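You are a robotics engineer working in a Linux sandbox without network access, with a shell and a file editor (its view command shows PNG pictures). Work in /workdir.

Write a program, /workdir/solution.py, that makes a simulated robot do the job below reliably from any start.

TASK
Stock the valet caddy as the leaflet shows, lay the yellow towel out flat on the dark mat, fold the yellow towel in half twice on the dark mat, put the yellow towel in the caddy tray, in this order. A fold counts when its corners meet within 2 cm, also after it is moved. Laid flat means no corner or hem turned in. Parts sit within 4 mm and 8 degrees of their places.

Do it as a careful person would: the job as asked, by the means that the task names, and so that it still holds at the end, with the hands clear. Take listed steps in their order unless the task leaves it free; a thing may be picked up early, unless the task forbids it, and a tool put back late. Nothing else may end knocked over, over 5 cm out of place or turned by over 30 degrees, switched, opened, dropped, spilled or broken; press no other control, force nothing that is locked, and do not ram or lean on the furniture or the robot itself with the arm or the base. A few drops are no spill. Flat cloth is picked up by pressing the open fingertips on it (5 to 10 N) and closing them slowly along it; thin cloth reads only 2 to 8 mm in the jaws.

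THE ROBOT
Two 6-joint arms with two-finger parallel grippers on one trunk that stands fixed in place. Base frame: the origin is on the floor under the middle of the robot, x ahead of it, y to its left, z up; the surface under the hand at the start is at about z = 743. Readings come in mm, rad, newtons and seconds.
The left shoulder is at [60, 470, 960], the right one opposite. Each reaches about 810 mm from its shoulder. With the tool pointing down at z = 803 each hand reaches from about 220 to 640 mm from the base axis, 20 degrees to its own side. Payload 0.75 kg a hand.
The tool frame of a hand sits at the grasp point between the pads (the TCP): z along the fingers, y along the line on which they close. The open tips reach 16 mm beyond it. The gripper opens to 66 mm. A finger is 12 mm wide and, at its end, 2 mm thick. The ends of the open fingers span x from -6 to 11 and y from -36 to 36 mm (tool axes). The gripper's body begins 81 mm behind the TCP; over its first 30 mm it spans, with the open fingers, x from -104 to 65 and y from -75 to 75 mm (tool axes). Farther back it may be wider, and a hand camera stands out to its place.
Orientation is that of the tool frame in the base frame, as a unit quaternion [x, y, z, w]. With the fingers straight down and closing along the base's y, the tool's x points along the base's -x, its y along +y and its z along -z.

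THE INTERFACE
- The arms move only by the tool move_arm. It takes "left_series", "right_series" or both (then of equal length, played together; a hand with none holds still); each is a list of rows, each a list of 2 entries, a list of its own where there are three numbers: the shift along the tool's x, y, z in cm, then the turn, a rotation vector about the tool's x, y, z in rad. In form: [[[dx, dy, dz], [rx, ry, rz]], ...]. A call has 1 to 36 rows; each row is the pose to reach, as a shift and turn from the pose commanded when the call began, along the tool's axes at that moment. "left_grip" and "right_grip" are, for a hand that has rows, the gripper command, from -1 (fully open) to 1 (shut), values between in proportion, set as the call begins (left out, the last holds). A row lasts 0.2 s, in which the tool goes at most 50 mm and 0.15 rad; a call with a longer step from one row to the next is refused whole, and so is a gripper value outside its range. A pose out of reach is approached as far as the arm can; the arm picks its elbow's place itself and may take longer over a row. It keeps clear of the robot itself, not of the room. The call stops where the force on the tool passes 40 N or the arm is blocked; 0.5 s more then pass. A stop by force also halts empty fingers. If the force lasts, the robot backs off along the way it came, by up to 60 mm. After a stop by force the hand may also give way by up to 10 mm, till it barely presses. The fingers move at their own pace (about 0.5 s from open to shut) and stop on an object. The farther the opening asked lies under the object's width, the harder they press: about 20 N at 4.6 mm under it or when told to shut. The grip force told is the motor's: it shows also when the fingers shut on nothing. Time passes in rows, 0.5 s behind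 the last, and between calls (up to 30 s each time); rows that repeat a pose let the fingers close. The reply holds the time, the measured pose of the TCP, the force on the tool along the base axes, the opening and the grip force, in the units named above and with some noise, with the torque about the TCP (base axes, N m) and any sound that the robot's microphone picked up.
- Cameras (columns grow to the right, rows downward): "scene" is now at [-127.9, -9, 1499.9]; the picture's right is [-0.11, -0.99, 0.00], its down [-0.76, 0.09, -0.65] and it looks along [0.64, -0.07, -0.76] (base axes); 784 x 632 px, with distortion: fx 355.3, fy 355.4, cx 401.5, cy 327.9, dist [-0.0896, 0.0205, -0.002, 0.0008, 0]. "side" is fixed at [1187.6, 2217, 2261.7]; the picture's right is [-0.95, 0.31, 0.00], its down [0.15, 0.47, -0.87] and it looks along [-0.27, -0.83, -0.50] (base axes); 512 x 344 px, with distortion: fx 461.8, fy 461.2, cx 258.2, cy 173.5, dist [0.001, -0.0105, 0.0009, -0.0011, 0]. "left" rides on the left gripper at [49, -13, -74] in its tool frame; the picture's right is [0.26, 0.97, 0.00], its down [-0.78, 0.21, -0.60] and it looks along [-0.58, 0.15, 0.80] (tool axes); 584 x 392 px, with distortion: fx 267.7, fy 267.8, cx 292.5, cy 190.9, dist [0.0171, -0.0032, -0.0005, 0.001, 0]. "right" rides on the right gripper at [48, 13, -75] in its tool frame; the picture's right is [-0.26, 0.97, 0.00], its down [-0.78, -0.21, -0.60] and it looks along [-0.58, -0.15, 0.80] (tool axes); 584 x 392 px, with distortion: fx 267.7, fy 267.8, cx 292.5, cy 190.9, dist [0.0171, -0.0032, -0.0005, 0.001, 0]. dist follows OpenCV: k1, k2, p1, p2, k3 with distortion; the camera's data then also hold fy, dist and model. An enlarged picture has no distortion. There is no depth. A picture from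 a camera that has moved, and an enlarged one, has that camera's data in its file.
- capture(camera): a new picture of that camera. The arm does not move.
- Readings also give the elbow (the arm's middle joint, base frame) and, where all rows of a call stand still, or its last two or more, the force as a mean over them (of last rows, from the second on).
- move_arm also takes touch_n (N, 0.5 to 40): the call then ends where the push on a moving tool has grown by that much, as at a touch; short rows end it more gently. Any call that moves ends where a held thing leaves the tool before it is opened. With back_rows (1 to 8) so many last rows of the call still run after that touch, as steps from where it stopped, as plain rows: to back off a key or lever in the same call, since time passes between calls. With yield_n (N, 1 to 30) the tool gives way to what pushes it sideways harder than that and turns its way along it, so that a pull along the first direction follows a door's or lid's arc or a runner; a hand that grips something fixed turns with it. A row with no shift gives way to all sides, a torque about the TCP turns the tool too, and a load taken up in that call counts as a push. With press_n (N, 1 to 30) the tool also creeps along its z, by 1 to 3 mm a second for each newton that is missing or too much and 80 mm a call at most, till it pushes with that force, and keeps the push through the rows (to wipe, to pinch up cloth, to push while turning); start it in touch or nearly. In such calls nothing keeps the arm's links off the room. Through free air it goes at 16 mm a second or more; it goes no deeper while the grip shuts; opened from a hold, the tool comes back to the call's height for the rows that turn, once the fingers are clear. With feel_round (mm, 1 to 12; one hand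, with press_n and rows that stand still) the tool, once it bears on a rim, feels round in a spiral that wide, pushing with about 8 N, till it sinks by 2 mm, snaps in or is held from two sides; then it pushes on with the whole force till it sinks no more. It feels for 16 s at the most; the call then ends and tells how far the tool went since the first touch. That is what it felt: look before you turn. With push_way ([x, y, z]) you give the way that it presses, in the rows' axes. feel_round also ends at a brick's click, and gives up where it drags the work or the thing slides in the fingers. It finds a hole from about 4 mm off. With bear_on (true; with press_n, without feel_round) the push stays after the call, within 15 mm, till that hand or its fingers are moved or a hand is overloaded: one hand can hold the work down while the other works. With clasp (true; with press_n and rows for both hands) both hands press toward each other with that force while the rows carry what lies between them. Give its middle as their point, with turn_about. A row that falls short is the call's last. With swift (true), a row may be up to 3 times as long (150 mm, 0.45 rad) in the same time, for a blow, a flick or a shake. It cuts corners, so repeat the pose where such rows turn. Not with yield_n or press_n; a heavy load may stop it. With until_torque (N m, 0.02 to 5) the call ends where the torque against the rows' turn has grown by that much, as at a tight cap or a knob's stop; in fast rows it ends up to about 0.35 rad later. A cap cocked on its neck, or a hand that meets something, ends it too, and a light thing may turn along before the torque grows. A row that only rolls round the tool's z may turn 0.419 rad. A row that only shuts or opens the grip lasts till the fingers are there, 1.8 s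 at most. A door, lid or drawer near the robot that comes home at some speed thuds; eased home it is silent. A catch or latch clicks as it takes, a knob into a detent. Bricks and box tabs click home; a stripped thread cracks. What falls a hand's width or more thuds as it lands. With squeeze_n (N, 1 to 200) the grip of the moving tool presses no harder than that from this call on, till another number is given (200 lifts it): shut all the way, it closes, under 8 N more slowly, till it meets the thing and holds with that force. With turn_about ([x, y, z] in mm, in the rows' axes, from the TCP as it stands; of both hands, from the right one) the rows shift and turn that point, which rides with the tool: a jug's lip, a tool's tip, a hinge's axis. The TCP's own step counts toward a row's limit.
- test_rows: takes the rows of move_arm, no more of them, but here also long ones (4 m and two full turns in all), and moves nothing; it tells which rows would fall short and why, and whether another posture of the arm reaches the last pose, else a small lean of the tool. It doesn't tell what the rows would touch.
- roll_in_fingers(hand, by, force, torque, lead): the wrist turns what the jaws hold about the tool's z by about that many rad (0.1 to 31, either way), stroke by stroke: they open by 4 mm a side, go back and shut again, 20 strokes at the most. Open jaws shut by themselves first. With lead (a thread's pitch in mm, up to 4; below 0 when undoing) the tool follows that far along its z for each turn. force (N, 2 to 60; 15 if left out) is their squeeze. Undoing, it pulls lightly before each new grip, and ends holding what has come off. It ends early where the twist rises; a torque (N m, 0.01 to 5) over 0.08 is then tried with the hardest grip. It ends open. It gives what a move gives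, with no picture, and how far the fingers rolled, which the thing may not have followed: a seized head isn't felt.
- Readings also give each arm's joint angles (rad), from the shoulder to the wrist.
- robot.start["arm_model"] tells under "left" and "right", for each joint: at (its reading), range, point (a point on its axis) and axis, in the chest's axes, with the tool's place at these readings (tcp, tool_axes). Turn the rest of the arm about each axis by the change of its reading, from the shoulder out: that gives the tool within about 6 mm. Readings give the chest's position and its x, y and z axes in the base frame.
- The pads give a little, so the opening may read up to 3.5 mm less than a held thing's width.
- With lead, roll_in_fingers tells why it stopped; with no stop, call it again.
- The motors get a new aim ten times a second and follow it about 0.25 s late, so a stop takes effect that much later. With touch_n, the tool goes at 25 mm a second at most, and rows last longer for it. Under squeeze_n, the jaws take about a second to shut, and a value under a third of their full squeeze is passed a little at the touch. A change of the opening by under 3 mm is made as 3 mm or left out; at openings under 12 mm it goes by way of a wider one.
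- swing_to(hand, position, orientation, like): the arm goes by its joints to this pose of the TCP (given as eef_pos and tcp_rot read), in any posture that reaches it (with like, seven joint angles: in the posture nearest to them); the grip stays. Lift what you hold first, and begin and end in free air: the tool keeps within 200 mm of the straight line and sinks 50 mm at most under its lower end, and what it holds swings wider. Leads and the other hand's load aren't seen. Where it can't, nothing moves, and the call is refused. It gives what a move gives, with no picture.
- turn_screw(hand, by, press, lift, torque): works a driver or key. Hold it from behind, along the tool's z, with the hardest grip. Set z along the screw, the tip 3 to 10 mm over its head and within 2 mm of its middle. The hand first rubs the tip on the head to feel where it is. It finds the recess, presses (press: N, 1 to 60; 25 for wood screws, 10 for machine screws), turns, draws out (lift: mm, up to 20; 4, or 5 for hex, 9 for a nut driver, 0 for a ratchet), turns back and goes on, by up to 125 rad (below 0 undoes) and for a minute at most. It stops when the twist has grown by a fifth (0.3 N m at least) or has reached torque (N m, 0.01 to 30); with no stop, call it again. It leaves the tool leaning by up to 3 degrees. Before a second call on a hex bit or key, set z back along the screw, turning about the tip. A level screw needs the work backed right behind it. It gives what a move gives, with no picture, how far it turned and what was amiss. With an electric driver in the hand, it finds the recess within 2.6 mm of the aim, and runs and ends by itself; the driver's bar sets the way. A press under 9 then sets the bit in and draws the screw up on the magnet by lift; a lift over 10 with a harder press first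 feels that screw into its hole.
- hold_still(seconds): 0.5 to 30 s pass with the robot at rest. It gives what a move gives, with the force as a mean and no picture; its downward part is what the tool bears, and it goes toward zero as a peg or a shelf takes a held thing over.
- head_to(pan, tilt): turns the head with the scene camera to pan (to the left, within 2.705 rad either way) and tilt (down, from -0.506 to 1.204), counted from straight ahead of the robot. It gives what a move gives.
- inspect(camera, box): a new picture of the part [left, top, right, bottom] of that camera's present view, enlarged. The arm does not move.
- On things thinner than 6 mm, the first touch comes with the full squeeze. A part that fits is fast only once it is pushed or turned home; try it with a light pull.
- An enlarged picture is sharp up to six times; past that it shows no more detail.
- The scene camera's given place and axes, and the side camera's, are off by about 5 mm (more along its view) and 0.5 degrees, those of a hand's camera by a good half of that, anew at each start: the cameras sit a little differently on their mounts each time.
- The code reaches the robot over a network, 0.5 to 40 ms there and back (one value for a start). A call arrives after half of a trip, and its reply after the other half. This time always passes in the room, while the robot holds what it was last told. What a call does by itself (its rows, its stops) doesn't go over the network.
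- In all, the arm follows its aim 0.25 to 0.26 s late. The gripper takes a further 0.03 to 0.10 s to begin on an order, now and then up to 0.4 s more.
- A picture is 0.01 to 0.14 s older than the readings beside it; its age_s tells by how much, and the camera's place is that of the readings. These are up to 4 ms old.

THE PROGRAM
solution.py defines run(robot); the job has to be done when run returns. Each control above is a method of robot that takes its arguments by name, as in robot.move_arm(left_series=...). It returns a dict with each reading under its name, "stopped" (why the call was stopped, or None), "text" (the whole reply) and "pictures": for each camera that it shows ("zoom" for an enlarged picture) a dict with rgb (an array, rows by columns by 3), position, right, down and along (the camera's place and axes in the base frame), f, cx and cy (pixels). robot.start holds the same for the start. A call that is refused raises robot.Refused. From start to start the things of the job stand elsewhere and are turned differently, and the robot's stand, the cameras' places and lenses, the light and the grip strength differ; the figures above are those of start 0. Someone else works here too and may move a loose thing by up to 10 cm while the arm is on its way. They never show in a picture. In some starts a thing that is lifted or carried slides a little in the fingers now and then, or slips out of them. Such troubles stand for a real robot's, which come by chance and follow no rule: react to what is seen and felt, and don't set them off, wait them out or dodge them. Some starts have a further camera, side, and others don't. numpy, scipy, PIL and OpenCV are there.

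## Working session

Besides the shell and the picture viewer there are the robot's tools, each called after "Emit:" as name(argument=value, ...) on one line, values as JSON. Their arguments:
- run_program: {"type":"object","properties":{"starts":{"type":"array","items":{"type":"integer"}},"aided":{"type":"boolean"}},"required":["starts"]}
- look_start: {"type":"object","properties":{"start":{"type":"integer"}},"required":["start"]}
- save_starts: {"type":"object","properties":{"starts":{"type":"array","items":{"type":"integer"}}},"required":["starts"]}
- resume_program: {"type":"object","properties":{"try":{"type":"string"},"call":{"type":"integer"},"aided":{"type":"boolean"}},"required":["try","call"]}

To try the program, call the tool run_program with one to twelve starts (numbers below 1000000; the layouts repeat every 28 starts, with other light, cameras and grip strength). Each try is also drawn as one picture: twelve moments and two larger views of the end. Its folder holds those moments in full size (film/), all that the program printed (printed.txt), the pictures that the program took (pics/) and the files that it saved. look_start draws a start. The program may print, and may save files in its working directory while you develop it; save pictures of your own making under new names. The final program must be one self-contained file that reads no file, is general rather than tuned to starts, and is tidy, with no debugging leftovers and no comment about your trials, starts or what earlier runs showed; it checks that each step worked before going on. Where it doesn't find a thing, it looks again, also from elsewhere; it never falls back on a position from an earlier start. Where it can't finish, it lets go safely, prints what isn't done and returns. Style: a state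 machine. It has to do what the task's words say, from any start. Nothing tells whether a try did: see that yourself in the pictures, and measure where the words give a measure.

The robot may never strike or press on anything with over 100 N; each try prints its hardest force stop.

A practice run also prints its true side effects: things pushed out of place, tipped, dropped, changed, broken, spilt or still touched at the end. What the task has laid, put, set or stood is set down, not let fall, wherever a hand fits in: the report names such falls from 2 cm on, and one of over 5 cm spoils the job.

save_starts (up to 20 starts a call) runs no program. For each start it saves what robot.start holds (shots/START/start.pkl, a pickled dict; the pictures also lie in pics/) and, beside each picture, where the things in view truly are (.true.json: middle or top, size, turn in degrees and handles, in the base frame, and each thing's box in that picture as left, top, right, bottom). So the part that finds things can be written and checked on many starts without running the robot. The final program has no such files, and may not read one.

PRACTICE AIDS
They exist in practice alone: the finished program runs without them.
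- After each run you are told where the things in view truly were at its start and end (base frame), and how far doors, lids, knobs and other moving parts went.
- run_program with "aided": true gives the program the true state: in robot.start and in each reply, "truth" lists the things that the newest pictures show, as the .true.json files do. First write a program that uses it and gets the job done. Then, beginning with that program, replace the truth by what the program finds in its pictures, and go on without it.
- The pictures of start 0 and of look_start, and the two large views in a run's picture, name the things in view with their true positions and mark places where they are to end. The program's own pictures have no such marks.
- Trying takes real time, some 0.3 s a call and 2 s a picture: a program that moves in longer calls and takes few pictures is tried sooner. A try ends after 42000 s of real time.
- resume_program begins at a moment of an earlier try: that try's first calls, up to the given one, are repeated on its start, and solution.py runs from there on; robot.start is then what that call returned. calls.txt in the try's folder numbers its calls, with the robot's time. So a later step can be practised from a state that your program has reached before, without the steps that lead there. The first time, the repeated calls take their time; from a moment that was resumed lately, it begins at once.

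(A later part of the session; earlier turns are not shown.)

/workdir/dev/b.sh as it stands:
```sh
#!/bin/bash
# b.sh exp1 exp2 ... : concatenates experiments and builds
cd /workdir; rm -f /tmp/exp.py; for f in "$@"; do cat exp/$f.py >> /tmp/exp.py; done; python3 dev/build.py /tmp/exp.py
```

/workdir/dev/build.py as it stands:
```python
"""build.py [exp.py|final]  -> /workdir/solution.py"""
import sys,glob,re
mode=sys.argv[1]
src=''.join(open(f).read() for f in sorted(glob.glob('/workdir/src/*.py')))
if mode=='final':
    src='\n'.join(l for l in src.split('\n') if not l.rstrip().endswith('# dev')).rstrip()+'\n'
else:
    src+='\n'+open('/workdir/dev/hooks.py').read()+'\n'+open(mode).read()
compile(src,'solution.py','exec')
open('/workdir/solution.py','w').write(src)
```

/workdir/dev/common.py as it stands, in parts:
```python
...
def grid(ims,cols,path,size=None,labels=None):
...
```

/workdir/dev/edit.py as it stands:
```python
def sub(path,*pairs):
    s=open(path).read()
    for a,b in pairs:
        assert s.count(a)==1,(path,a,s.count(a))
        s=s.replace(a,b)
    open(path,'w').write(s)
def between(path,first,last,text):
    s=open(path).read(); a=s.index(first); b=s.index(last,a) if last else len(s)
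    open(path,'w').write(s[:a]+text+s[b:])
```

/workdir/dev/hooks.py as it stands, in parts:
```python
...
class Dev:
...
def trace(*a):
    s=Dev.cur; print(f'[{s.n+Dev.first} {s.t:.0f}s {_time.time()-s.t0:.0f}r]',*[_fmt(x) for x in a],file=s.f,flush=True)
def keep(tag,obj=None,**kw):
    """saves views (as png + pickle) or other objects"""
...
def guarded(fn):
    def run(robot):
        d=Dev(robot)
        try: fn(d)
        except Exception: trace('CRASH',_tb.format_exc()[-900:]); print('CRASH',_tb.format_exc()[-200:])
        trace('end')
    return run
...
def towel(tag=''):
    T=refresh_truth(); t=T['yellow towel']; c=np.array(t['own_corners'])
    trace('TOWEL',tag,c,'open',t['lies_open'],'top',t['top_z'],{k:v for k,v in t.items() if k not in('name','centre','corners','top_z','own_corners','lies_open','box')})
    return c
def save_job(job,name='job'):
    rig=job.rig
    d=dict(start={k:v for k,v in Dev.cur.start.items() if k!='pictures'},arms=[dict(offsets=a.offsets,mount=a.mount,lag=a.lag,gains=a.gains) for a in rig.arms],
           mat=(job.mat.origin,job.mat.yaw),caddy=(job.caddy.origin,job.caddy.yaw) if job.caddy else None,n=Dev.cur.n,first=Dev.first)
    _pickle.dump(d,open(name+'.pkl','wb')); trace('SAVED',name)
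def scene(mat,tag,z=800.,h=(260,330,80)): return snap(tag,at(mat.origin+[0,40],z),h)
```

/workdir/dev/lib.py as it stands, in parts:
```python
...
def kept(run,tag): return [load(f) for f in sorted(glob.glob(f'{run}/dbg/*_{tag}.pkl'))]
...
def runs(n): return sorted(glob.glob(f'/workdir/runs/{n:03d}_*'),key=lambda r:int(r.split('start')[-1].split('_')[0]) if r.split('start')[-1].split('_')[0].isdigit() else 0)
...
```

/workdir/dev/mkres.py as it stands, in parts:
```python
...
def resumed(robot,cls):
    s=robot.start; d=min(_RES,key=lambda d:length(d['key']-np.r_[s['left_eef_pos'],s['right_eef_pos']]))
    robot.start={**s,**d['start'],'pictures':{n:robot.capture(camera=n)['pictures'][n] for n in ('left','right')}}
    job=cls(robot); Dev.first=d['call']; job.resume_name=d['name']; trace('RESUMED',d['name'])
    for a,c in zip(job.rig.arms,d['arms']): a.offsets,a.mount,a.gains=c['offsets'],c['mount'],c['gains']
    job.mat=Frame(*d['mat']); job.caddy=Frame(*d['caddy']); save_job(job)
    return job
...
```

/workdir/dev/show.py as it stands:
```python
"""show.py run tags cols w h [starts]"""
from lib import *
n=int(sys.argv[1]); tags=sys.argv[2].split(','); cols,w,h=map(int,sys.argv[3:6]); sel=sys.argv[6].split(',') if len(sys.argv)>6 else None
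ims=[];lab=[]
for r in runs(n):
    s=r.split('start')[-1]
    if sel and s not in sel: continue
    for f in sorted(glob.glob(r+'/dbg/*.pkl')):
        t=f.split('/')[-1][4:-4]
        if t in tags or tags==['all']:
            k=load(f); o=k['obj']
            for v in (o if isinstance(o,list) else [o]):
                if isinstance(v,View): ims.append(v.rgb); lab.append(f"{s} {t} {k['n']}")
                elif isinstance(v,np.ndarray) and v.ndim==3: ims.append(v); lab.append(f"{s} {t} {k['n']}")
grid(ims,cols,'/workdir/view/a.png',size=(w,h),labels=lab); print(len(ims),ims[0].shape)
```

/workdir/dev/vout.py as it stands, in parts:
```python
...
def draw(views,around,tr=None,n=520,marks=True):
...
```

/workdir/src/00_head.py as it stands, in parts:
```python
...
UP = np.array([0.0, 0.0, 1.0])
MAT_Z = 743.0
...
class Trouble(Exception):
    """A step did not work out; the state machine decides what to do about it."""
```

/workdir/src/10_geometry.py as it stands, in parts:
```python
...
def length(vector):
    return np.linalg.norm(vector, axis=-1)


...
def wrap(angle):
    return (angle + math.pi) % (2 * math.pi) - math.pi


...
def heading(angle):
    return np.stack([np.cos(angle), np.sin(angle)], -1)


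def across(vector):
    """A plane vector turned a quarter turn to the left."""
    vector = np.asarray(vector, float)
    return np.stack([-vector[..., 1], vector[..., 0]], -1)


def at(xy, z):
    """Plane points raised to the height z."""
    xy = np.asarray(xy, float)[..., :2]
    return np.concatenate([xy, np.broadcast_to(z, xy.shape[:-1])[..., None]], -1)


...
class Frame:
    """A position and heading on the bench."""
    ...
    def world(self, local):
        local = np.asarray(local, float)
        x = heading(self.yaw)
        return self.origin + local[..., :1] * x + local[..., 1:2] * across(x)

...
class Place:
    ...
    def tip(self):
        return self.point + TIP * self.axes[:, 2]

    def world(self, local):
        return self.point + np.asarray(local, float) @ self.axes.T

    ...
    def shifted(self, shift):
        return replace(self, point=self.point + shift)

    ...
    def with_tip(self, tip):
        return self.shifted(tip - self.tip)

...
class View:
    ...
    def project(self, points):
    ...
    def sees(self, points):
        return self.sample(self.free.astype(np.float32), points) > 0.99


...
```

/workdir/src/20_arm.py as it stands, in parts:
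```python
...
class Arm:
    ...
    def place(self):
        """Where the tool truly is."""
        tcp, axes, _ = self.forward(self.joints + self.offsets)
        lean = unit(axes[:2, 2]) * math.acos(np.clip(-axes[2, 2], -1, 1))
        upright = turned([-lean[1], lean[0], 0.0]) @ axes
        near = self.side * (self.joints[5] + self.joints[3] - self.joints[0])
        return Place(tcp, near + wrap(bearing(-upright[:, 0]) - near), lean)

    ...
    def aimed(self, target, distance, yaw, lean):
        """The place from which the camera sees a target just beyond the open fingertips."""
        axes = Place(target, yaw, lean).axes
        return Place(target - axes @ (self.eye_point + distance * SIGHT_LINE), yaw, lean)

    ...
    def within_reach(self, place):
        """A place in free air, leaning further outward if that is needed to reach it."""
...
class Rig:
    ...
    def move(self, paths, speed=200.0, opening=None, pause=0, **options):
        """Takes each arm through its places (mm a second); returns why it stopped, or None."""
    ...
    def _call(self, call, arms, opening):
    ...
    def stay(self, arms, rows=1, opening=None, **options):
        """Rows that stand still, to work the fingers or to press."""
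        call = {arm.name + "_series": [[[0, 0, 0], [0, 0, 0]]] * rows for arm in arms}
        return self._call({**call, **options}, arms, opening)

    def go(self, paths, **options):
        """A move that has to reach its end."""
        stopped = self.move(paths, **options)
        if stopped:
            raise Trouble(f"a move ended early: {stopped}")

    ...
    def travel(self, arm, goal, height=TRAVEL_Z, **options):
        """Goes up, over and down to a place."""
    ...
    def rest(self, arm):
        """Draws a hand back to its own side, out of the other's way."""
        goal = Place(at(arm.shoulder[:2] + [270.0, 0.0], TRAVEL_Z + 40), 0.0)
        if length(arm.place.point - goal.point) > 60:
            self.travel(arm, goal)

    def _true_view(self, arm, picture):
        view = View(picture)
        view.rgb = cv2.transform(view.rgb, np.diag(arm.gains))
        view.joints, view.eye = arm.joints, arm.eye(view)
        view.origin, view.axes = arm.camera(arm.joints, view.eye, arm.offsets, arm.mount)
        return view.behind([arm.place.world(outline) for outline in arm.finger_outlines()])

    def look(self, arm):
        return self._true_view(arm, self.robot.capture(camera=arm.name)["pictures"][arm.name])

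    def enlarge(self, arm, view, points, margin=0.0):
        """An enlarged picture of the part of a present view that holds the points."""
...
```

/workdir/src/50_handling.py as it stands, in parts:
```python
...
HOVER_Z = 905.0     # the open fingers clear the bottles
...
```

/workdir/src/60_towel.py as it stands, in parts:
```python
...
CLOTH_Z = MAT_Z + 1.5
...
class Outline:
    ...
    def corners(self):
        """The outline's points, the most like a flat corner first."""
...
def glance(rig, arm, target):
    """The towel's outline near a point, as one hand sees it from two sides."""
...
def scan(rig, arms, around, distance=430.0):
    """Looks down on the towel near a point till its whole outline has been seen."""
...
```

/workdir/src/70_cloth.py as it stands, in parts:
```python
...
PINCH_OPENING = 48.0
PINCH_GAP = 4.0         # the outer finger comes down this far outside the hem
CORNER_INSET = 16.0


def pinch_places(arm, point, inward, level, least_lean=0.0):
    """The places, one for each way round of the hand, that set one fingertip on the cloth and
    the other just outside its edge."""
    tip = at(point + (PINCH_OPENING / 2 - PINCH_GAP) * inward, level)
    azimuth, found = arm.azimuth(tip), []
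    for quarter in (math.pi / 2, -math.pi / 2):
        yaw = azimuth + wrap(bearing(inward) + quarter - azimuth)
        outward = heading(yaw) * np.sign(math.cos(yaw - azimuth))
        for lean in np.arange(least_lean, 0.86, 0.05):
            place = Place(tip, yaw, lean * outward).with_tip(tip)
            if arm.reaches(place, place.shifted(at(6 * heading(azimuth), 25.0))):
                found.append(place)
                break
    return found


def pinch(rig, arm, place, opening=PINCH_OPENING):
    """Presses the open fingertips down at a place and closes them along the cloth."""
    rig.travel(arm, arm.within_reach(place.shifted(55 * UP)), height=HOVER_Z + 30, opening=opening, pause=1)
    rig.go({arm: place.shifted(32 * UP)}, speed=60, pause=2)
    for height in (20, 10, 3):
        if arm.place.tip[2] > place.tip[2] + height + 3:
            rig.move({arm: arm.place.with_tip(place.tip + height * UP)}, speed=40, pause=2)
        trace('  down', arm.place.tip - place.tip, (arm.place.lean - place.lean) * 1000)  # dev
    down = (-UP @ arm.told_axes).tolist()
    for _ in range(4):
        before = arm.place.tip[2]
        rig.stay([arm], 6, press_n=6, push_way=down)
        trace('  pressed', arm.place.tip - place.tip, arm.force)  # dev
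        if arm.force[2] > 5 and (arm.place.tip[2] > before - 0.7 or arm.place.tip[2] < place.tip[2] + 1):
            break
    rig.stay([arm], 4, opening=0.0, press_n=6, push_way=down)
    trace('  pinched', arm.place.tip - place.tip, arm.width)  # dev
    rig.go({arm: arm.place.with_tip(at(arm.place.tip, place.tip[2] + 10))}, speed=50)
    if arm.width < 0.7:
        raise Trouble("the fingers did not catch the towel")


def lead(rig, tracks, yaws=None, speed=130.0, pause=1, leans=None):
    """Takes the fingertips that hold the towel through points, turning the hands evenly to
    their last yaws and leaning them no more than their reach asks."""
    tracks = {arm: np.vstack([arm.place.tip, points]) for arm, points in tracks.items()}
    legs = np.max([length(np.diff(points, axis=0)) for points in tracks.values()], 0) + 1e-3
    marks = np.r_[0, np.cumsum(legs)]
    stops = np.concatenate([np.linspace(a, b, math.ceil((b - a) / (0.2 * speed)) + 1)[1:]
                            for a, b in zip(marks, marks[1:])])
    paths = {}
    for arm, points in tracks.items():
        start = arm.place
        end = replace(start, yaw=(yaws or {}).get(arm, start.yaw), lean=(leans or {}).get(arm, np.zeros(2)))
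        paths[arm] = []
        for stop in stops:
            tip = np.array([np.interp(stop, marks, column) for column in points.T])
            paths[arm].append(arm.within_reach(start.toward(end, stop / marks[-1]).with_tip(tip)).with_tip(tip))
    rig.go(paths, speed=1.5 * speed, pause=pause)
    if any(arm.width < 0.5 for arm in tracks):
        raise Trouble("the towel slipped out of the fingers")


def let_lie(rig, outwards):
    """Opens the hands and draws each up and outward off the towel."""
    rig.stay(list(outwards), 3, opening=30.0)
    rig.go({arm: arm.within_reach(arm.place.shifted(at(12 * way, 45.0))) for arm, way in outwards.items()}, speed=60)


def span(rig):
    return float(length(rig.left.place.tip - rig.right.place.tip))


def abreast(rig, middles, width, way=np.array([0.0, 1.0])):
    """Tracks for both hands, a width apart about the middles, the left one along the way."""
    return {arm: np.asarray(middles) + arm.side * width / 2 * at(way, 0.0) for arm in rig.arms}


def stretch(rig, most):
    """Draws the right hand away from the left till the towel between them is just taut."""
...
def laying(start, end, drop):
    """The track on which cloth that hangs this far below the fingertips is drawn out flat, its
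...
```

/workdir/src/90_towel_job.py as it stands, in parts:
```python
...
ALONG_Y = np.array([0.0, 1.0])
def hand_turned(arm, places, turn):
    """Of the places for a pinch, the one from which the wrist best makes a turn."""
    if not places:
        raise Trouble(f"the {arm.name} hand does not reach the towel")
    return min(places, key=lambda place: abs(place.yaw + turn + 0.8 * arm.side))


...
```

View /workdir/view/a.png

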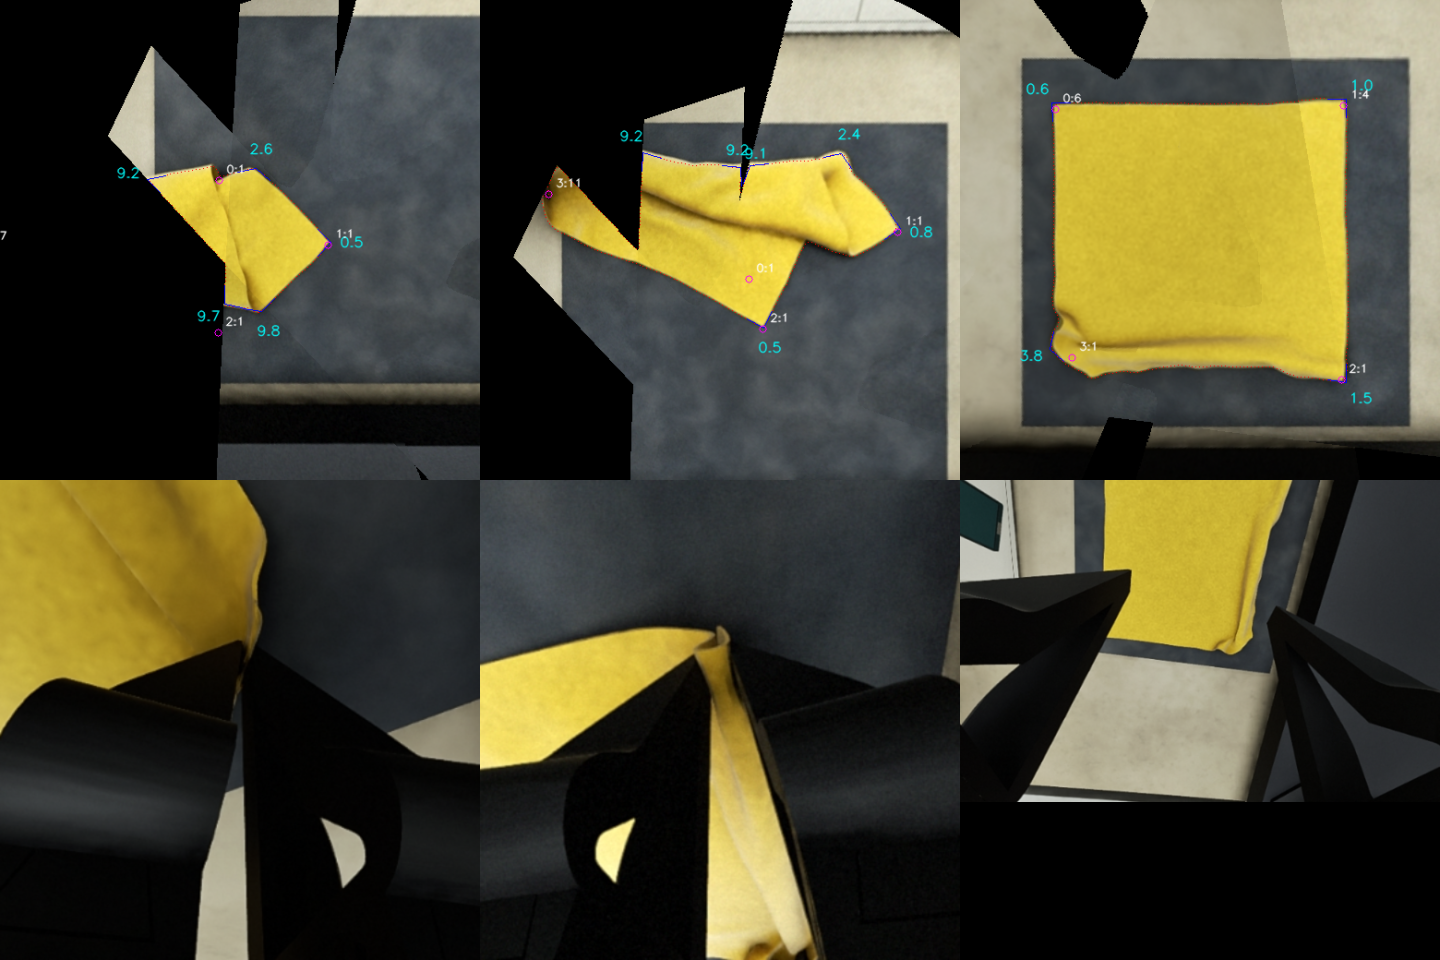

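```bash
cd /workdir && python3 - <<'E'
import sys; sys.path.insert(0,'dev')
from edit import *
sub('src/70_cloth.py',('def pinch_places(arm, point, inward, level, least_lean=0.0):','def pinch_places(arm, point, inward, level, least_lean=0.0, opening=PINCH_OPENING):'),
('(PINCH_OPENING / 2 - PINCH_GAP)','(opening / 2 - PINCH_GAP)'))
E
cat > exp/s2.py <<'E'
def closeup(rig,arm,tgt,tag):
    v=rig.look(arm); keep(tag,rig.enlarge(arm,v,tgt+np.array([[a,b,c] for a in (-35,35) for b in (-35,35) for c in (-20,40)])))
def main(robot):
    job=resumed(robot,Job); rig=job.rig; L,R=rig.arms
    o=scan(rig,rig.arms,np.array([390.,5]))
    rig.rest(L)
    for x,op in ((350,48),(400,36),(450,28),(490,22)):
        pts=o.border[(np.abs(o.border[:,0]-x)<6)&(o.border[:,1]<0)]; p=pts.mean(0); n=np.array([0,1.])
        tgt=at(p+[0,15],750.)
        pl=hand_turned(R,pinch_places(R,p,n,CLOTH_Z,0,op),-0.8)
        vp=L.aimed(tgt,330,-0.6,0.85*heading(-0.6)); vp=L.within_reach(vp)
        try: pinch(rig,R,pl,op)
        except Trouble as t: trace(t)
        rig.travel(L,vp,height=HOVER_Z,pause=2); trace('W',op,R.width,vp.point)
        closeup(rig,L,tgt,'p_a')
        rig.go({R:R.place.shifted([0,0,35.])},speed=60,pause=2); closeup(rig,L,tgt+[0,0,25],'p_b')
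        rig.go({R:R.place.with_tip(at(p+[0,op/2-8],MAT_Z+6))},speed=60,pause=2)
        let_lie(rig,{R:-n}); closeup(rig,L,tgt,'p_c'); towel(str(op))
run=guarded(main)
E
cd dev && python3 mkres.py 022_start3:469 && cd .. && dev/b.sh res s2; tail -2 runs/022_start3/calls.txt
```

```text
468 711.0 s capture
469 711.4 s capture
```

Emit:
resume_program(try="022_start3", call=469, aided=true)

```text
start 3: the program ran to its end; ended at 822 s after 92 calls; force stops 0; side effects: none; picture: runs/023_start3/film.png
truly, at the start (base frame, mm): valet caddy middle [388.0, -419.0, 760.0], turned -96.0 degrees; glass cleaner bottle middle [223.0, 265.0, 800.0], turned 141.0 degrees; wax bottle middle [310.0, 257.0, 800.0], turned -130.0 degrees; wheel cleaner bottle middle [218.0, 481.0, 800.0], turned -55.0 degrees; touch-up paint stick middle [288.0, 331.0, 782.0], turned -143.0 degrees; lacquer stick middle [192.0, 346.0, 782.0], turned 170.0 degrees; door seal stick middle [320.0, 520.0, 782.0], turned -83.0 degrees; lock oil stick middle [383.0, 431.0, 782.0], turned 105.0 degrees; yellow towel middle [491.0, 307.0, 760.0], its own corners [[504.0, 342.0, 741.0], [582.0, 278.0, 774.0], [580.0, 320.0, 769.0], [343.0, 269.0, 742.0]], 28% lying open; dark mat top [385.0, -10.0, 743.0], turned -90.0 degrees; caddy tray top [329.0, -413.0, 744.0], turned -96.0 degrees
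truly, at the end (base frame, mm): valet caddy middle [388.0, -419.0, 760.0], turned -96.0 degrees; glass cleaner bottle middle [520.0, -364.0, 808.0], turned 83.0 degrees; wax bottle middle [515.0, -432.0, 808.0], turned 149.0 degrees; wheel cleaner bottle middle [507.0, -499.0, 808.0], turned -136.0 degrees; touch-up paint stick middle [463.0, -350.0, 790.0], turned 108.0 degrees; lacquer stick middle [458.0, -399.0, 790.0], turned -147.0 degrees; door seal stick middle [453.0, -451.0, 790.0], turned 128.0 degrees; lock oil stick middle [449.0, -502.0, 790.0], turned -16.0 degrees; yellow towel middle [378.0, -16.0, 748.0], its own corners [[524.0, 140.0, 749.0], [497.0, -170.0, 747.0], [238.0, -160.0, 744.0], [263.0, 130.0, 751.0]], 84% lying open; dark mat top [385.0, -10.0, 743.0], turned -90.0 degrees; caddy tray top [329.0, -413.0, 744.0], turned -96.0 degrees; valet leaflet middle [777.0, -117.0, 873.0], turned -90.0 degrees
```

```bash
cd /workdir; cut -c1-190 runs/023*/log.txt | grep -v "SAVED\|down"; cd dev; python3 show.py 23 p_a,p_b,p_c 6 260 260
```

```text
[471 711s 1r] RESUMED 022_start3:469
[486 741s 37r]   pressed [0.3,-0.43,-0.04] [-0.7,-0.4,12.5]
[487 743s 47r]   pinched [-0.63,0.93,0.16] 10.80
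[489 748s 64r] W 48 10.80 [179.0,-5.3,863.0]
[500 754s 86r] TOWEL 48 [[525.0,154.0,749.0],[521.0,-162.0,747.0],[238.0,-160.0,744.0],[258.0,134.0,748.0]] open 0.87 top 768.00 {}
[506 763s 105r]   pressed [0.53,-0.52,0.39] [-4.0,-2.0,12.0]
[507 766s 115r]   pinched [0.28,1.7,0.42] 1.90
[509 769s 127r] W 36 1.90 [228.7,-4.0,863.0]
[520 775s 152r] TOWEL 36 [[525.0,140.0,748.0],[499.0,-174.0,747.0],[238.0,-160.0,744.0],[263.0,130.0,751.0]] open 0.84 top 769.00 {}
[526 784s 176r]   pressed [0.11,0.75,1.19] [-10.0,-8.6,9.5]
[527 786s 183r]   pressed [0.21,0.75,1.19] [-10.3,-9.3,9.6]
[528 792s 204r]   pinched [1.15,4.57,1.42] 0.00
[529 793s 206r] the fingers did not catch the towel
[530 795s 214r] W 28 0.00 [279.3,-2.9,863.0]
[541 801s 234r] TOWEL 28 [[524.0,140.0,749.0],[498.0,-171.0,747.0],[238.0,-160.0,744.0],[263.0,130.0,751.0]] open 0.84 top 769.00 {}
[547 810s 249r]   pressed [1.98,1.67,0.75] [-11.6,-8.6,11.9]
[548 813s 258r]   pinched [3.74,2.12,0.97] 0.00
[549 814s 260r] the fingers did not catch the towel
[550 815s 263r] W 22 0.00 [319.3,-3.2,863.0]
[561 821s 279r] TOWEL 22 [[524.0,140.0,749.0],[497.0,-170.0,747.0],[238.0,-160.0,744.0],[263.0,130.0,751.0]] open 0.84 top 769.00 {}
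[561 821s 279r] end
12 (391, 584, 3)
```

View /workdir/view/a.png

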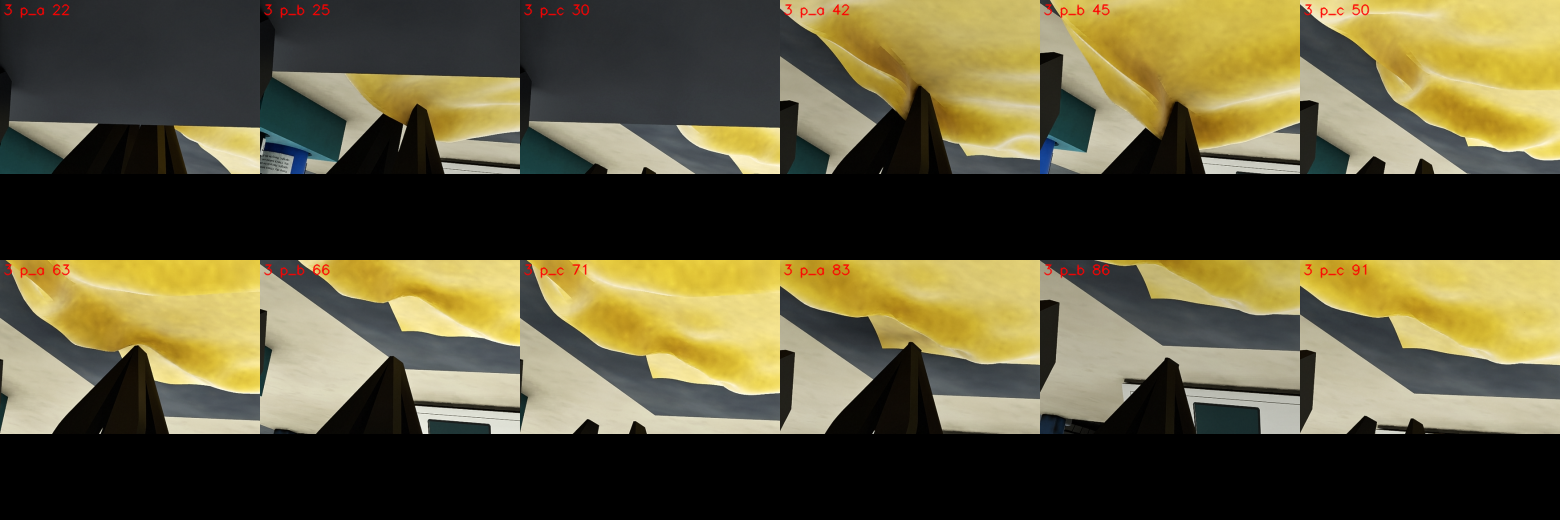

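```bash
cd /workdir && cat > exp/s3.py <<'E'
def box_of(o):
    c,(w,h),a=cv2.minAreaRect(o.border.astype(np.float32)); a=math.radians(a)
    if abs(wrap(2*a))>math.pi/2: w,h,a=h,w,a+math.pi/2
    return Frame(np.array(c),wrap(2*a)/2),np.array([w,h])
def place_at(arm,p,axis,level,yaw0):
    return min(pinch_places(arm,p,axis,level,0,2*PINCH_GAP),key=lambda q:abs(q.yaw-yaw0))
def main(robot):
    job=resumed(robot,Job); rig=job.rig; L,R=rig.arms; OP=36.; S=318.
    X=np.array([1.,0]); Y=ALONG_Y
    o=scan(rig,rig.arms,np.array([390.,5])); ks=sorted(o.corners()[:2],key=lambda k:-k.point[1])
    for arm,k in zip(rig.arms,ks):
        hem,side=sorted(k.ways,key=lambda w:-abs(w[1]))
        pinch(rig,arm,min(pinch_places(arm,k.point+14*side,hem,CLOTH_Z,0,OP),key=lambda q:abs(q.yaw)),OP)
    drop=S-14; top=MAT_Z+drop+15; w=span(rig)-6; end=np.array([245+drop,0.]); start=end-[drop+35,0]
    mid=(L.place.tip+R.place.tip)/2; ln={a:np.array([0.6,0]) for a in rig.arms}
    lead(rig,abreast(rig,[at(mid[:2]-[90,0],top-90),at(start+[60,0],top)],w),{L:0.,R:0.},leans=ln); w=stretch(rig,S)
    lead(rig,abreast(rig,[at(start,top)],w),pause=3,leans=ln); towel('hang'); scene(job.mat,'p_hang',900.,(200,300,160))
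    lead(rig,abreast(rig,laying(start,end,drop),w),speed=110); towel('laid'); trace(L.place.tip,R.place.tip)
    let_lie(rig,{L:Y,R:-Y}); o=scan(rig,rig.arms,np.array([400.,0])); towel('flat'); F,sz=box_of(o); trace('box',F.origin,F.yaw,sz,o.area); save_job(job)
    # fold 1
    for arm in rig.arms: pinch(rig,arm,place_at(arm,F.world([0,arm.side*(sz[1]/2-22)]),heading(F.yaw),CLOTH_Z,-arm.side*1.57),OP)
    drop=sz[0]/2-OP/2; top=MAT_Z+drop+15; w=span(rig)-2; mid=(L.place.tip+R.place.tip)/2
    start=np.array([290.,0]); end=start+[drop+30,0]
    lead(rig,abreast(rig,[at(mid[:2],top),at(start,top)],w),pause=3,speed=100); towel('hangf1'); scene(job.mat,'p_hang',830.,(200,250,100))
    lead(rig,abreast(rig,laying(start,end,drop),w),speed=90); towel('laid')
    let_lie(rig,{L:X,R:X}); o=scan(rig,rig.arms,np.array([400.,0])); towel('fold1'); F,sz=box_of(o); trace('box',F.origin,F.yaw,sz,o.area)
    # fold 2
    rig.rest(L); pinch(rig,R,place_at(R,F.origin,across(heading(F.yaw)),CLOTH_Z+3,0.),48.)
    drop=sz[1]/2-24; top=MAT_Z+drop+35; start=F.origin+[0,50]; end=start-[0,drop+30]
    lead(rig,{R:[at(F.origin,top),at(start,top)]},pause=3,speed=100); towel('hangf2'); scene(job.mat,'p_hang',830.,(200,250,100))
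    lead(rig,{R:laying(start,end,drop)},speed=90); towel('laid')
    let_lie(rig,{R:-Y}); o=scan(rig,rig.arms,F.origin); towel('fold2'); F,sz=box_of(o); trace('box',F.origin,F.yaw,sz,o.area)
run=guarded(main)
E
dev/b.sh res s3
```

```text
(no output)
```

Emit:
resume_program(try="022_start3", call=469, aided=true)

```text
start 3: the program ran to its end; ended at 750 s after 26 calls; force stops 0; side effects: valet towel is still touched; picture: runs/024_start3/film.png
truly, at the start (base frame, mm): valet caddy middle [388.0, -419.0, 760.0], turned -96.0 degrees; glass cleaner bottle middle [223.0, 265.0, 800.0], turned 141.0 degrees; wax bottle middle [310.0, 257.0, 800.0], turned -130.0 degrees; wheel cleaner bottle middle [218.0, 481.0, 800.0], turned -55.0 degrees; touch-up paint stick middle [288.0, 331.0, 782.0], turned -143.0 degrees; lacquer stick middle [192.0, 346.0, 782.0], turned 170.0 degrees; door seal stick middle [320.0, 520.0, 782.0], turned -83.0 degrees; lock oil stick middle [383.0, 431.0, 782.0], turned 105.0 degrees; yellow towel middle [491.0, 307.0, 760.0], its own corners [[504.0, 342.0, 741.0], [582.0, 278.0, 774.0], [580.0, 320.0, 769.0], [343.0, 269.0, 742.0]], 28% lying open; dark mat top [385.0, -10.0, 743.0], turned -90.0 degrees; caddy tray top [329.0, -413.0, 744.0], turned -96.0 degrees
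truly, at the end (base frame, mm): valet caddy middle [388.0, -419.0, 760.0], turned -96.0 degrees; glass cleaner bottle middle [520.0, -364.0, 808.0], turned 83.0 degrees; wax bottle middle [515.0, -432.0, 808.0], turned 149.0 degrees; wheel cleaner bottle middle [507.0, -499.0, 808.0], turned -136.0 degrees; touch-up paint stick middle [463.0, -350.0, 790.0], turned 108.0 degrees; lacquer stick middle [458.0, -399.0, 790.0], turned -147.0 degrees; door seal stick middle [453.0, -451.0, 790.0], turned 128.0 degrees; lock oil stick middle [449.0, -502.0, 790.0], turned -16.0 degrees; yellow towel middle [383.0, 12.0, 747.0], its own corners [[533.0, 153.0, 757.0], [540.0, -139.0, 747.0], [239.0, -146.0, 744.0], [263.0, 146.0, 744.0]], 89% lying open; dark mat top [385.0, -10.0, 743.0], turned -90.0 degrees; caddy tray top [329.0, -413.0, 744.0], turned -96.0 degrees; valet leaflet middle [777.0, -117.0, 873.0], turned -90.0 degrees
CRASH ^^^^^^^^^^^^^^^^^^^^^^^^^^^^^^^^^^^^^^^^^^^^
  File "solution.py", line 1355, in pinch
    raise Trouble("the fingers did not catch the towel")
<run_path>.Trouble: the fingers did not catch the towel
```

```bash
cd /workdir; cut -c1-190 runs/024*/log.txt | grep -v "SAVED\|down\|pressed"; cd dev; cat > vmix.py <<'E'
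from vout import *
n=int(sys.argv[1]); skip=int(sys.argv[2]); cols=int(sys.argv[3]); sz=int(sys.argv[4]); ims=[];lab=[]
for r in runs(n):
    for k in kept(r,'scan')[skip:]: ims.append(draw(k['obj'],k['around'],k['truth'] if 'yellow towel' in k['truth'] else None,n=440)[0]); lab.append(str(k['n']))
    for t in sys.argv[5:]:
        for k in kept(r,t): ims.append(k['obj'].rgb); lab.append(t+str(k['n']))
grid(ims,cols,'/workdir/view/a.png',size=(sz,sz),labels=lab)
E
python3 vmix.py 24 1 3 440 p_hang
```

```text
[471 711s 1r] RESUMED 022_start3:469
[486 737s 39r]   pinched [-1.5,-6.0,-0.0] 2.20
[494 750s 98r]   pinched [-0.91,3.33,1.26] 0.00
[495 750s 103r] CRASH Traceback (most recent call last):
  File "solution.py", line 1817, in run
    try: fn(d)
         ~~^^^
  File "solution.py", line 1858, in main
    pinch(rig,arm,min(pinch_places(arm,k.point+14*side,hem,CLOTH_Z,0,OP),key=lambda q:abs(q.yaw)),OP)
    ~~~~~^^^^^^^^^^^^^^^^^^^^^^^^^^^^^^^^^^^^^^^^^^^^^^^^^^^^^^^^^^^^^^^^^^^^^^^^^^^^^^^^^^^^^^^^^^^^
  File "solution.py", line 1355, in pinch
    raise Trouble("the fingers did not catch the towel")
<run_path>.Trouble: the fingers did not catch the towel

[495 750s 103r] endTraceback (most recent call last):
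  File "/workdir/dev/vmix.py", line 7, in <module>
    grid(ims,cols,'/workdir/view/a.png',size=(sz,sz),labels=lab)
    ~~~~^^^^^^^^^^^^^^^^^^^^^^^^^^^^^^^^^^^^^^^^^^^^^^^^^^^^^^^^
  File "/workdir/dev/common.py", line 29, in grid
    cv2.imwrite(path,np.vstack([np.hstack(out[i:i+cols]) for i in range(0,len(out),cols)])[:,:,::-1])
                     ~~~~~~~~~^^^^^^^^^^^^^^^^^^^^^^^^^^^^^^^^^^^^^^^^^^^^^^^^^^^^^^^^^^^^
    return _nx.concatenate(arrs, 0, dtype=dtype, casting=casting)
           ~~~~~~~~~~~~~~~^^^^^^^^^^^^^^^^^^^^^^^^^^^^^^^^^^^^^^^
ValueError: need at least one array to concatenate
```

```bash
cd /workdir && sed -i 's/OP=36\./OP=48./' exp/s3.py && dev/b.sh res s3
```

```text
(no output)
```

Emit:
resume_program(try="022_start3", call=469, aided=true)

```text
start 3: the program ran to its end; ended at 898 s after 101 calls; force stops 0; side effects: none; picture: runs/025_start3/film.png
truly, at the start (base frame, mm): valet caddy middle [388.0, -419.0, 760.0], turned -96.0 degrees; glass cleaner bottle middle [223.0, 265.0, 800.0], turned 141.0 degrees; wax bottle middle [310.0, 257.0, 800.0], turned -130.0 degrees; wheel cleaner bottle middle [218.0, 481.0, 800.0], turned -55.0 degrees; touch-up paint stick middle [288.0, 331.0, 782.0], turned -143.0 degrees; lacquer stick middle [192.0, 346.0, 782.0], turned 170.0 degrees; door seal stick middle [320.0, 520.0, 782.0], turned -83.0 degrees; lock oil stick middle [383.0, 431.0, 782.0], turned 105.0 degrees; yellow towel middle [491.0, 307.0, 760.0], its own corners [[504.0, 342.0, 741.0], [582.0, 278.0, 774.0], [580.0, 320.0, 769.0], [343.0, 269.0, 742.0]], 28% lying open; dark mat top [385.0, -10.0, 743.0], turned -90.0 degrees; caddy tray top [329.0, -413.0, 744.0], turned -96.0 degrees
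truly, at the end (base frame, mm): valet caddy middle [388.0, -419.0, 760.0], turned -96.0 degrees; glass cleaner bottle middle [520.0, -364.0, 808.0], turned 83.0 degrees; wax bottle middle [515.0, -432.0, 808.0], turned 149.0 degrees; wheel cleaner bottle middle [507.0, -499.0, 808.0], turned -136.0 degrees; touch-up paint stick middle [463.0, -350.0, 790.0], turned 108.0 degrees; lacquer stick middle [458.0, -399.0, 790.0], turned -147.0 degrees; door seal stick middle [453.0, -451.0, 790.0], turned 128.0 degrees; lock oil stick middle [449.0, -502.0, 790.0], turned -16.0 degrees; yellow towel middle [385.0, -44.0, 758.0], its own corners [[404.0, 100.0, 747.0], [405.0, -94.0, 744.0], [326.0, -38.0, 744.0], [361.0, 7.0, 751.0]], 26% lying open; dark mat top [385.0, -10.0, 743.0], turned -90.0 degrees; caddy tray top [329.0, -413.0, 744.0], turned -96.0 degrees
```

```bash
cd /workdir; cut -c1-190 runs/025*/log.txt | grep -v "SAVED\|down\|pressed"; cd dev; python3 vmix.py 25 1 3 440 p_hang
```

```text
[471 711s 1r] RESUMED 022_start3:469
[486 737s 38r]   pinched [-0.17,-4.75,1.09] 4.60
[494 750s 89r]   pinched [-4.2,7.9,0.9] 1.90
[497 756s 118r]   stretch 273.93 11.70
[498 757s 122r]   stretch 277.86 14.85
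[500 758s 130r] TOWEL hang [[215.0,135.0,1064.0],[211.0,-136.0,1080.0],[178.0,-150.0,770.0],[190.0,149.0,797.0]] open 0.14 top 1080.00 {}
[504 764s 155r] TOWEL laid [[553.0,136.0,754.0],[555.0,-134.0,767.0],[253.0,-159.0,744.0],[269.0,140.0,744.0]] open 0.91 top 770.00 {}
[504 764s 155r] [545.4,136.0,753.2] [546.5,-134.8,751.8]
[522 804s 204r] TOWEL flat [[551.0,156.0,744.0],[565.0,-138.0,756.0],[253.0,-159.0,744.0],[269.0,140.0,744.0]] open 0.93 top 768.00 {}
[522 804s 204r] box [405.2,5.6] 0.05 [321.8,319.1] 95840.00
[529 825s 244r]   pinched [1.36,-2.76,0.57] 2.40
[537 839s 290r]   pinched [4.53,2.75,0.94] 2.20
[540 844s 310r] TOWEL hangf1 [[330.0,138.0,744.0],[297.0,-163.0,760.0],[282.0,-165.0,755.0],[284.0,134.0,777.0]] open 0.16 top 911.00 {}
[543 848s 329r] TOWEL laid [[339.0,139.0,744.0],[310.0,-168.0,744.0],[307.0,-165.0,745.0],[333.0,139.0,764.0]] open 0.43 top 769.00 {}
[551 862s 352r] TOWEL fold1 [[339.0,139.0,744.0],[310.0,-168.0,744.0],[305.0,-165.0,744.0],[331.0,139.0,764.0]] open 0.45 top 768.00 {}
[551 862s 352r] box [380.9,-11.1] 0.02 [163.2,320.0] 47456.00
[559 884s 404r]   pinched [5.1,3.2,-1.8] 2.70
[562 889s 420r] TOWEL hangf2 [[382.0,118.0,747.0],[405.0,-94.0,744.0],[318.0,-4.0,765.0],[355.0,41.0,766.0]] open 0.18 top 926.00 {}
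[565 893s 436r] TOWEL laid [[404.0,99.0,748.0],[405.0,-94.0,744.0],[326.0,-38.0,744.0],[361.0,6.0,753.0]] open 0.24 top 783.00 {}
[570 898s 447r] TOWEL fold2 [[404.0,100.0,747.0],[405.0,-94.0,744.0],[326.0,-38.0,744.0],[361.0,7.0,751.0]] open 0.26 top 787.00 {}
[570 898s 447r] box [381.8,-25.3] 0.07 [154.8,246.4] 26513.00
[570 898s 447r] end
```

View /workdir/view/a.png

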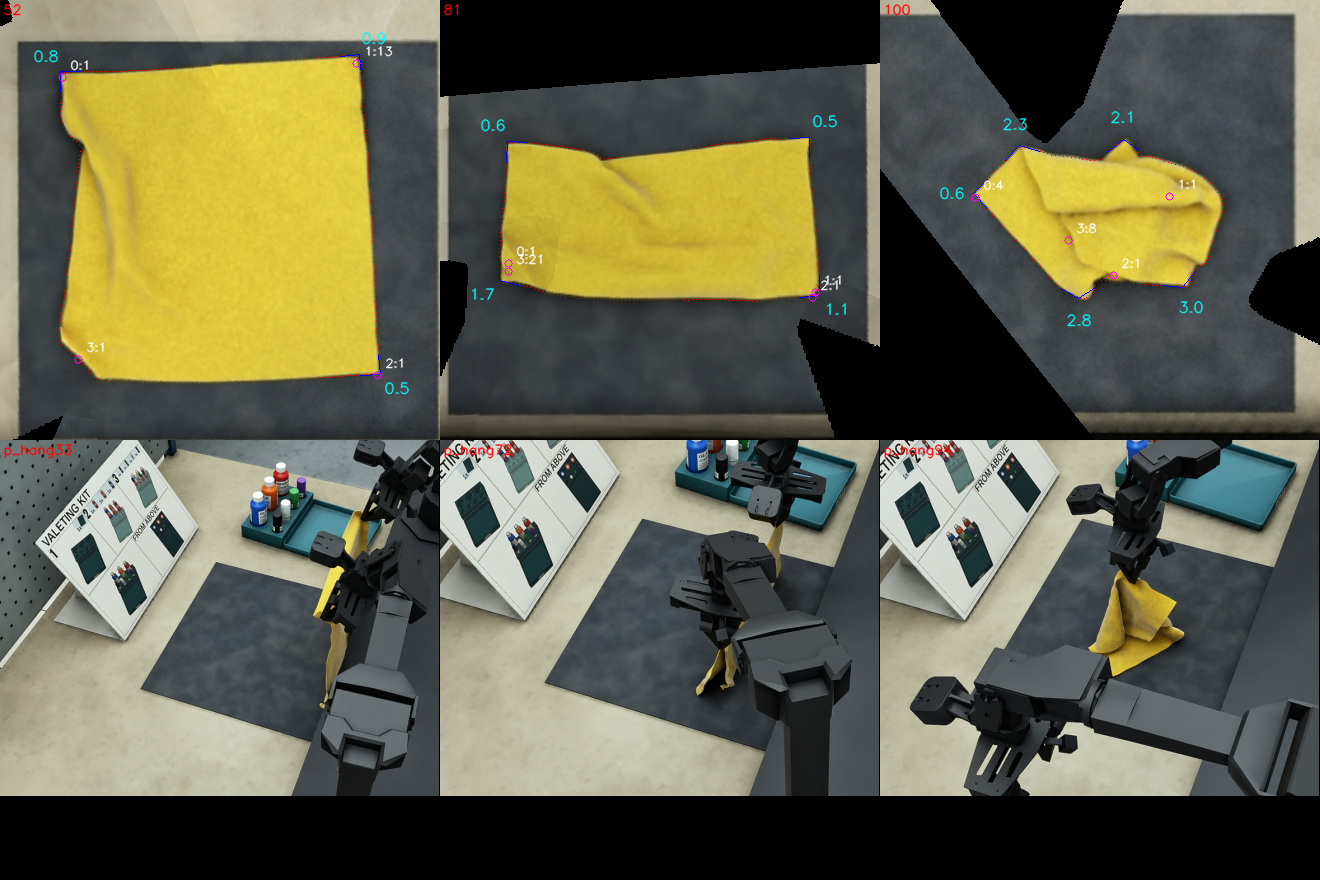

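```bash
cd /workdir/dev; cat > t.py <<'E'
from vout import *
ims=[];lab=[]
for run,i in ((22,-1),(25,1),(25,2)):
    k=kept(runs(run)[0],'scan')[i]; c=np.array(k['truth']['yellow towel']['own_corners'][3])
    for v in k['obj']:
        if v.sees(c[None])[0]:
            u=v.project(c); s=45*v.lens[0,0]/length(c-v.origin)
            ims.append(cv2.resize(cv2.getRectSubPix(v.rgb,(int(2*s),int(2*s)),tuple(u)),(300,300),interpolation=cv2.INTER_CUBIC)); lab.append(f"{run} {k['n']}")
for k in kept(runs(25)[0],'p_hang')[:2]:
    v=k['obj']; c=np.array(k['truth']['yellow towel']['own_corners'][3]); u=v.project(c); s=60*v.lens[0,0]/length(c-v.origin)
    ims.append(cv2.resize(cv2.getRectSubPix(v.rgb,(int(2*s),int(2*s)),tuple(u)),(300,300),interpolation=cv2.INTER_CUBIC)); lab.append('hang')
grid(ims,5,'/workdir/view/a.png',labels=lab)
E
python3 t.py
```

```text
(no output)
```

View /workdir/view/a.png

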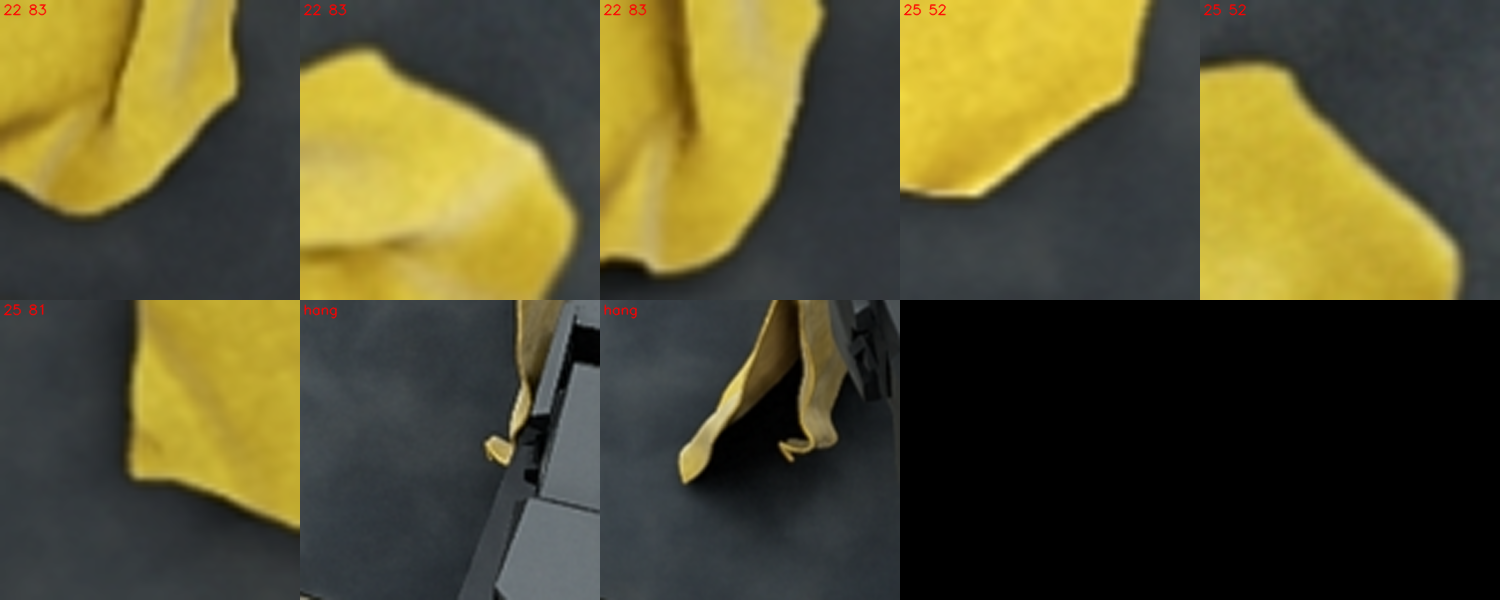

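```bash
cd /workdir && python3 - <<'E'
import sys; sys.path.insert(0,'dev')
from edit import *
between('src/70_cloth.py','def pinch(rig','def lead(','''def press_down(rig, arm, place, opening):
    """Brings the fingertips down on a place until they press there."""
    rig.travel(arm, arm.within_reach(place.shifted(55 * UP)), height=HOVER_Z + 30, opening=opening, pause=1)
    rig.go({arm: place.shifted(32 * UP)}, speed=60, pause=2)
    for height in (20, 10, 3):
        if arm.place.tip[2] > place.tip[2] + height + 3:
            rig.move({arm: arm.place.with_tip(place.tip + height * UP)}, speed=40, pause=2)
        trace('  down', arm.place.tip - place.tip, (arm.place.lean - place.lean) * 1000)  # dev
    for _ in range(4):
        before = arm.place.tip[2]
        rig.press(arm, PRESS, rows=6)
        trace('  pressed', arm.place.tip - place.tip, arm.force, (arm.place.lean - place.lean) * 1000)  # dev
        if arm.force[2] > 5 and (arm.place.tip[2] > before - 0.7 or arm.place.tip[2] < place.tip[2] + 1):
            break


def pinch(rig, arm, place, opening=PINCH_OPENING, sweep=np.zeros(2)):
    """Presses the open fingertips down at a place and closes them along the cloth."""
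    press_down(rig, arm, place, opening)
    rig.press(arm, PRESS, rows=7, shift=sweep, opening=0.0, squeeze_n=18)
    trace('  pinched', arm.place.tip - place.tip, arm.width)  # dev
    rig.go({arm: arm.place.with_tip(at(arm.place.tip, place.tip[2] + 10))}, speed=50)
    jaws(rig, arm)  # dev
    if arm.width < 0.7:
        raise Trouble("the fingers did not catch the towel")


''')
sub('src/70_cloth.py',('CORNER_INSET = 16.0','CORNER_INSET = 16.0\nPRESS = 6.0             # newtons'))
sub('src/20_arm.py',('''    def go(self, paths''','''    def press(self, arm, force, rows, shift=np.zeros(2), opening=None, **options):
        """Presses a hand down while it slides by a shift in all but the last two rows."""
        axes = arm.told_axes
        series = [[(min(1.0, row / (rows - 2)) * at(shift, 0.0) @ axes / 10).tolist(), [0, 0, 0]]
                  for row in range(1, rows + 1)]
        call = {arm.name + "_series": series, "press_n": force, "push_way": (-UP @ axes).tolist()}
        return self._call({**call, **options}, [arm], opening)

    def go(self, paths'''))
E
cat >> dev/hooks.py <<'E'
def jaws(rig,arm,tag='jaws'):
    if not Dev.jaws: return
    u,w=(292+(35 if arm.name=='left' else -35)*0,150)
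    z=rig._true_view(arm,Dev.cur.inspect(camera=arm.name,box=[u-110,w-100,u+110,w+120])['pictures']['zoom']); keep(tag,z)
Dev.jaws=False
E
cat > exp/cm.py <<'E'
Dev.jaws=True
X=np.array([1.,0]); Y=ALONG_Y
def box_of(o):
    c,(w,h),a=cv2.minAreaRect(o.border.astype(np.float32)); a=math.radians(a)
    if abs(wrap(2*a))>math.pi/2: w,h,a=h,w,a+math.pi/2
    return Frame(np.array(c),wrap(2*a)/2),np.array([w,h])
def place_at(arm,p,axis,level,yaw0,least=0.):
    return min(pinch_places(arm,p,axis,level,least,2*PINCH_GAP),key=lambda q:abs(q.yaw-yaw0))
def tilted(place,way,angle): return replace(place,lean=place.lean+angle*np.asarray(way)).with_tip(place.tip)
def view(rig,arm,p,tag):
    o=glance(rig,arm,np.array(p,float)); towel(tag); return o
E
cat > exp/s4.py <<'E'
def main(robot):
    job=resumed(robot,Job); rig=job.rig; L,R=rig.arms; rig.rest(L)
    F=Frame(np.array([380.9,-11.1]),0.02)
    e=np.array([385.,-170.]); n=Y
    pl=tilted(min(pinch_places(R,e,n,CLOTH_Z),key=lambda q:abs(q.yaw)),n,0.07)
    pinch(rig,R,pl,sweep=24*n); towel('pinched')
    lead(rig,{R:[at(e+70*n,MAT_Z+70)]},speed=80,pause=2); towel('lift'); jaws(rig,R); scene(job.mat,'p_hang',800.,(150,200,80))
    lead(rig,{R:[at(e+160*n,MAT_Z+110),at(e+240*n,MAT_Z+80),at(e+285*n,MAT_Z+30)]},speed=80,pause=2,leans={R:-0.5*n}); towel('over'); jaws(rig,R); scene(job.mat,'p_hang',800.,(150,200,80))
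    rig.stay([R],3,opening=20.); jaws(rig,R); rig.go({R:R.place.shifted(at(40*n,40.))},speed=60)
    view(rig,R,[385,70],'fold2')
run=guarded(main)
E
cd dev && python3 mkres.py 025_start3:551 && cd .. && dev/b.sh res cm s4
```

```text
(no output)
```

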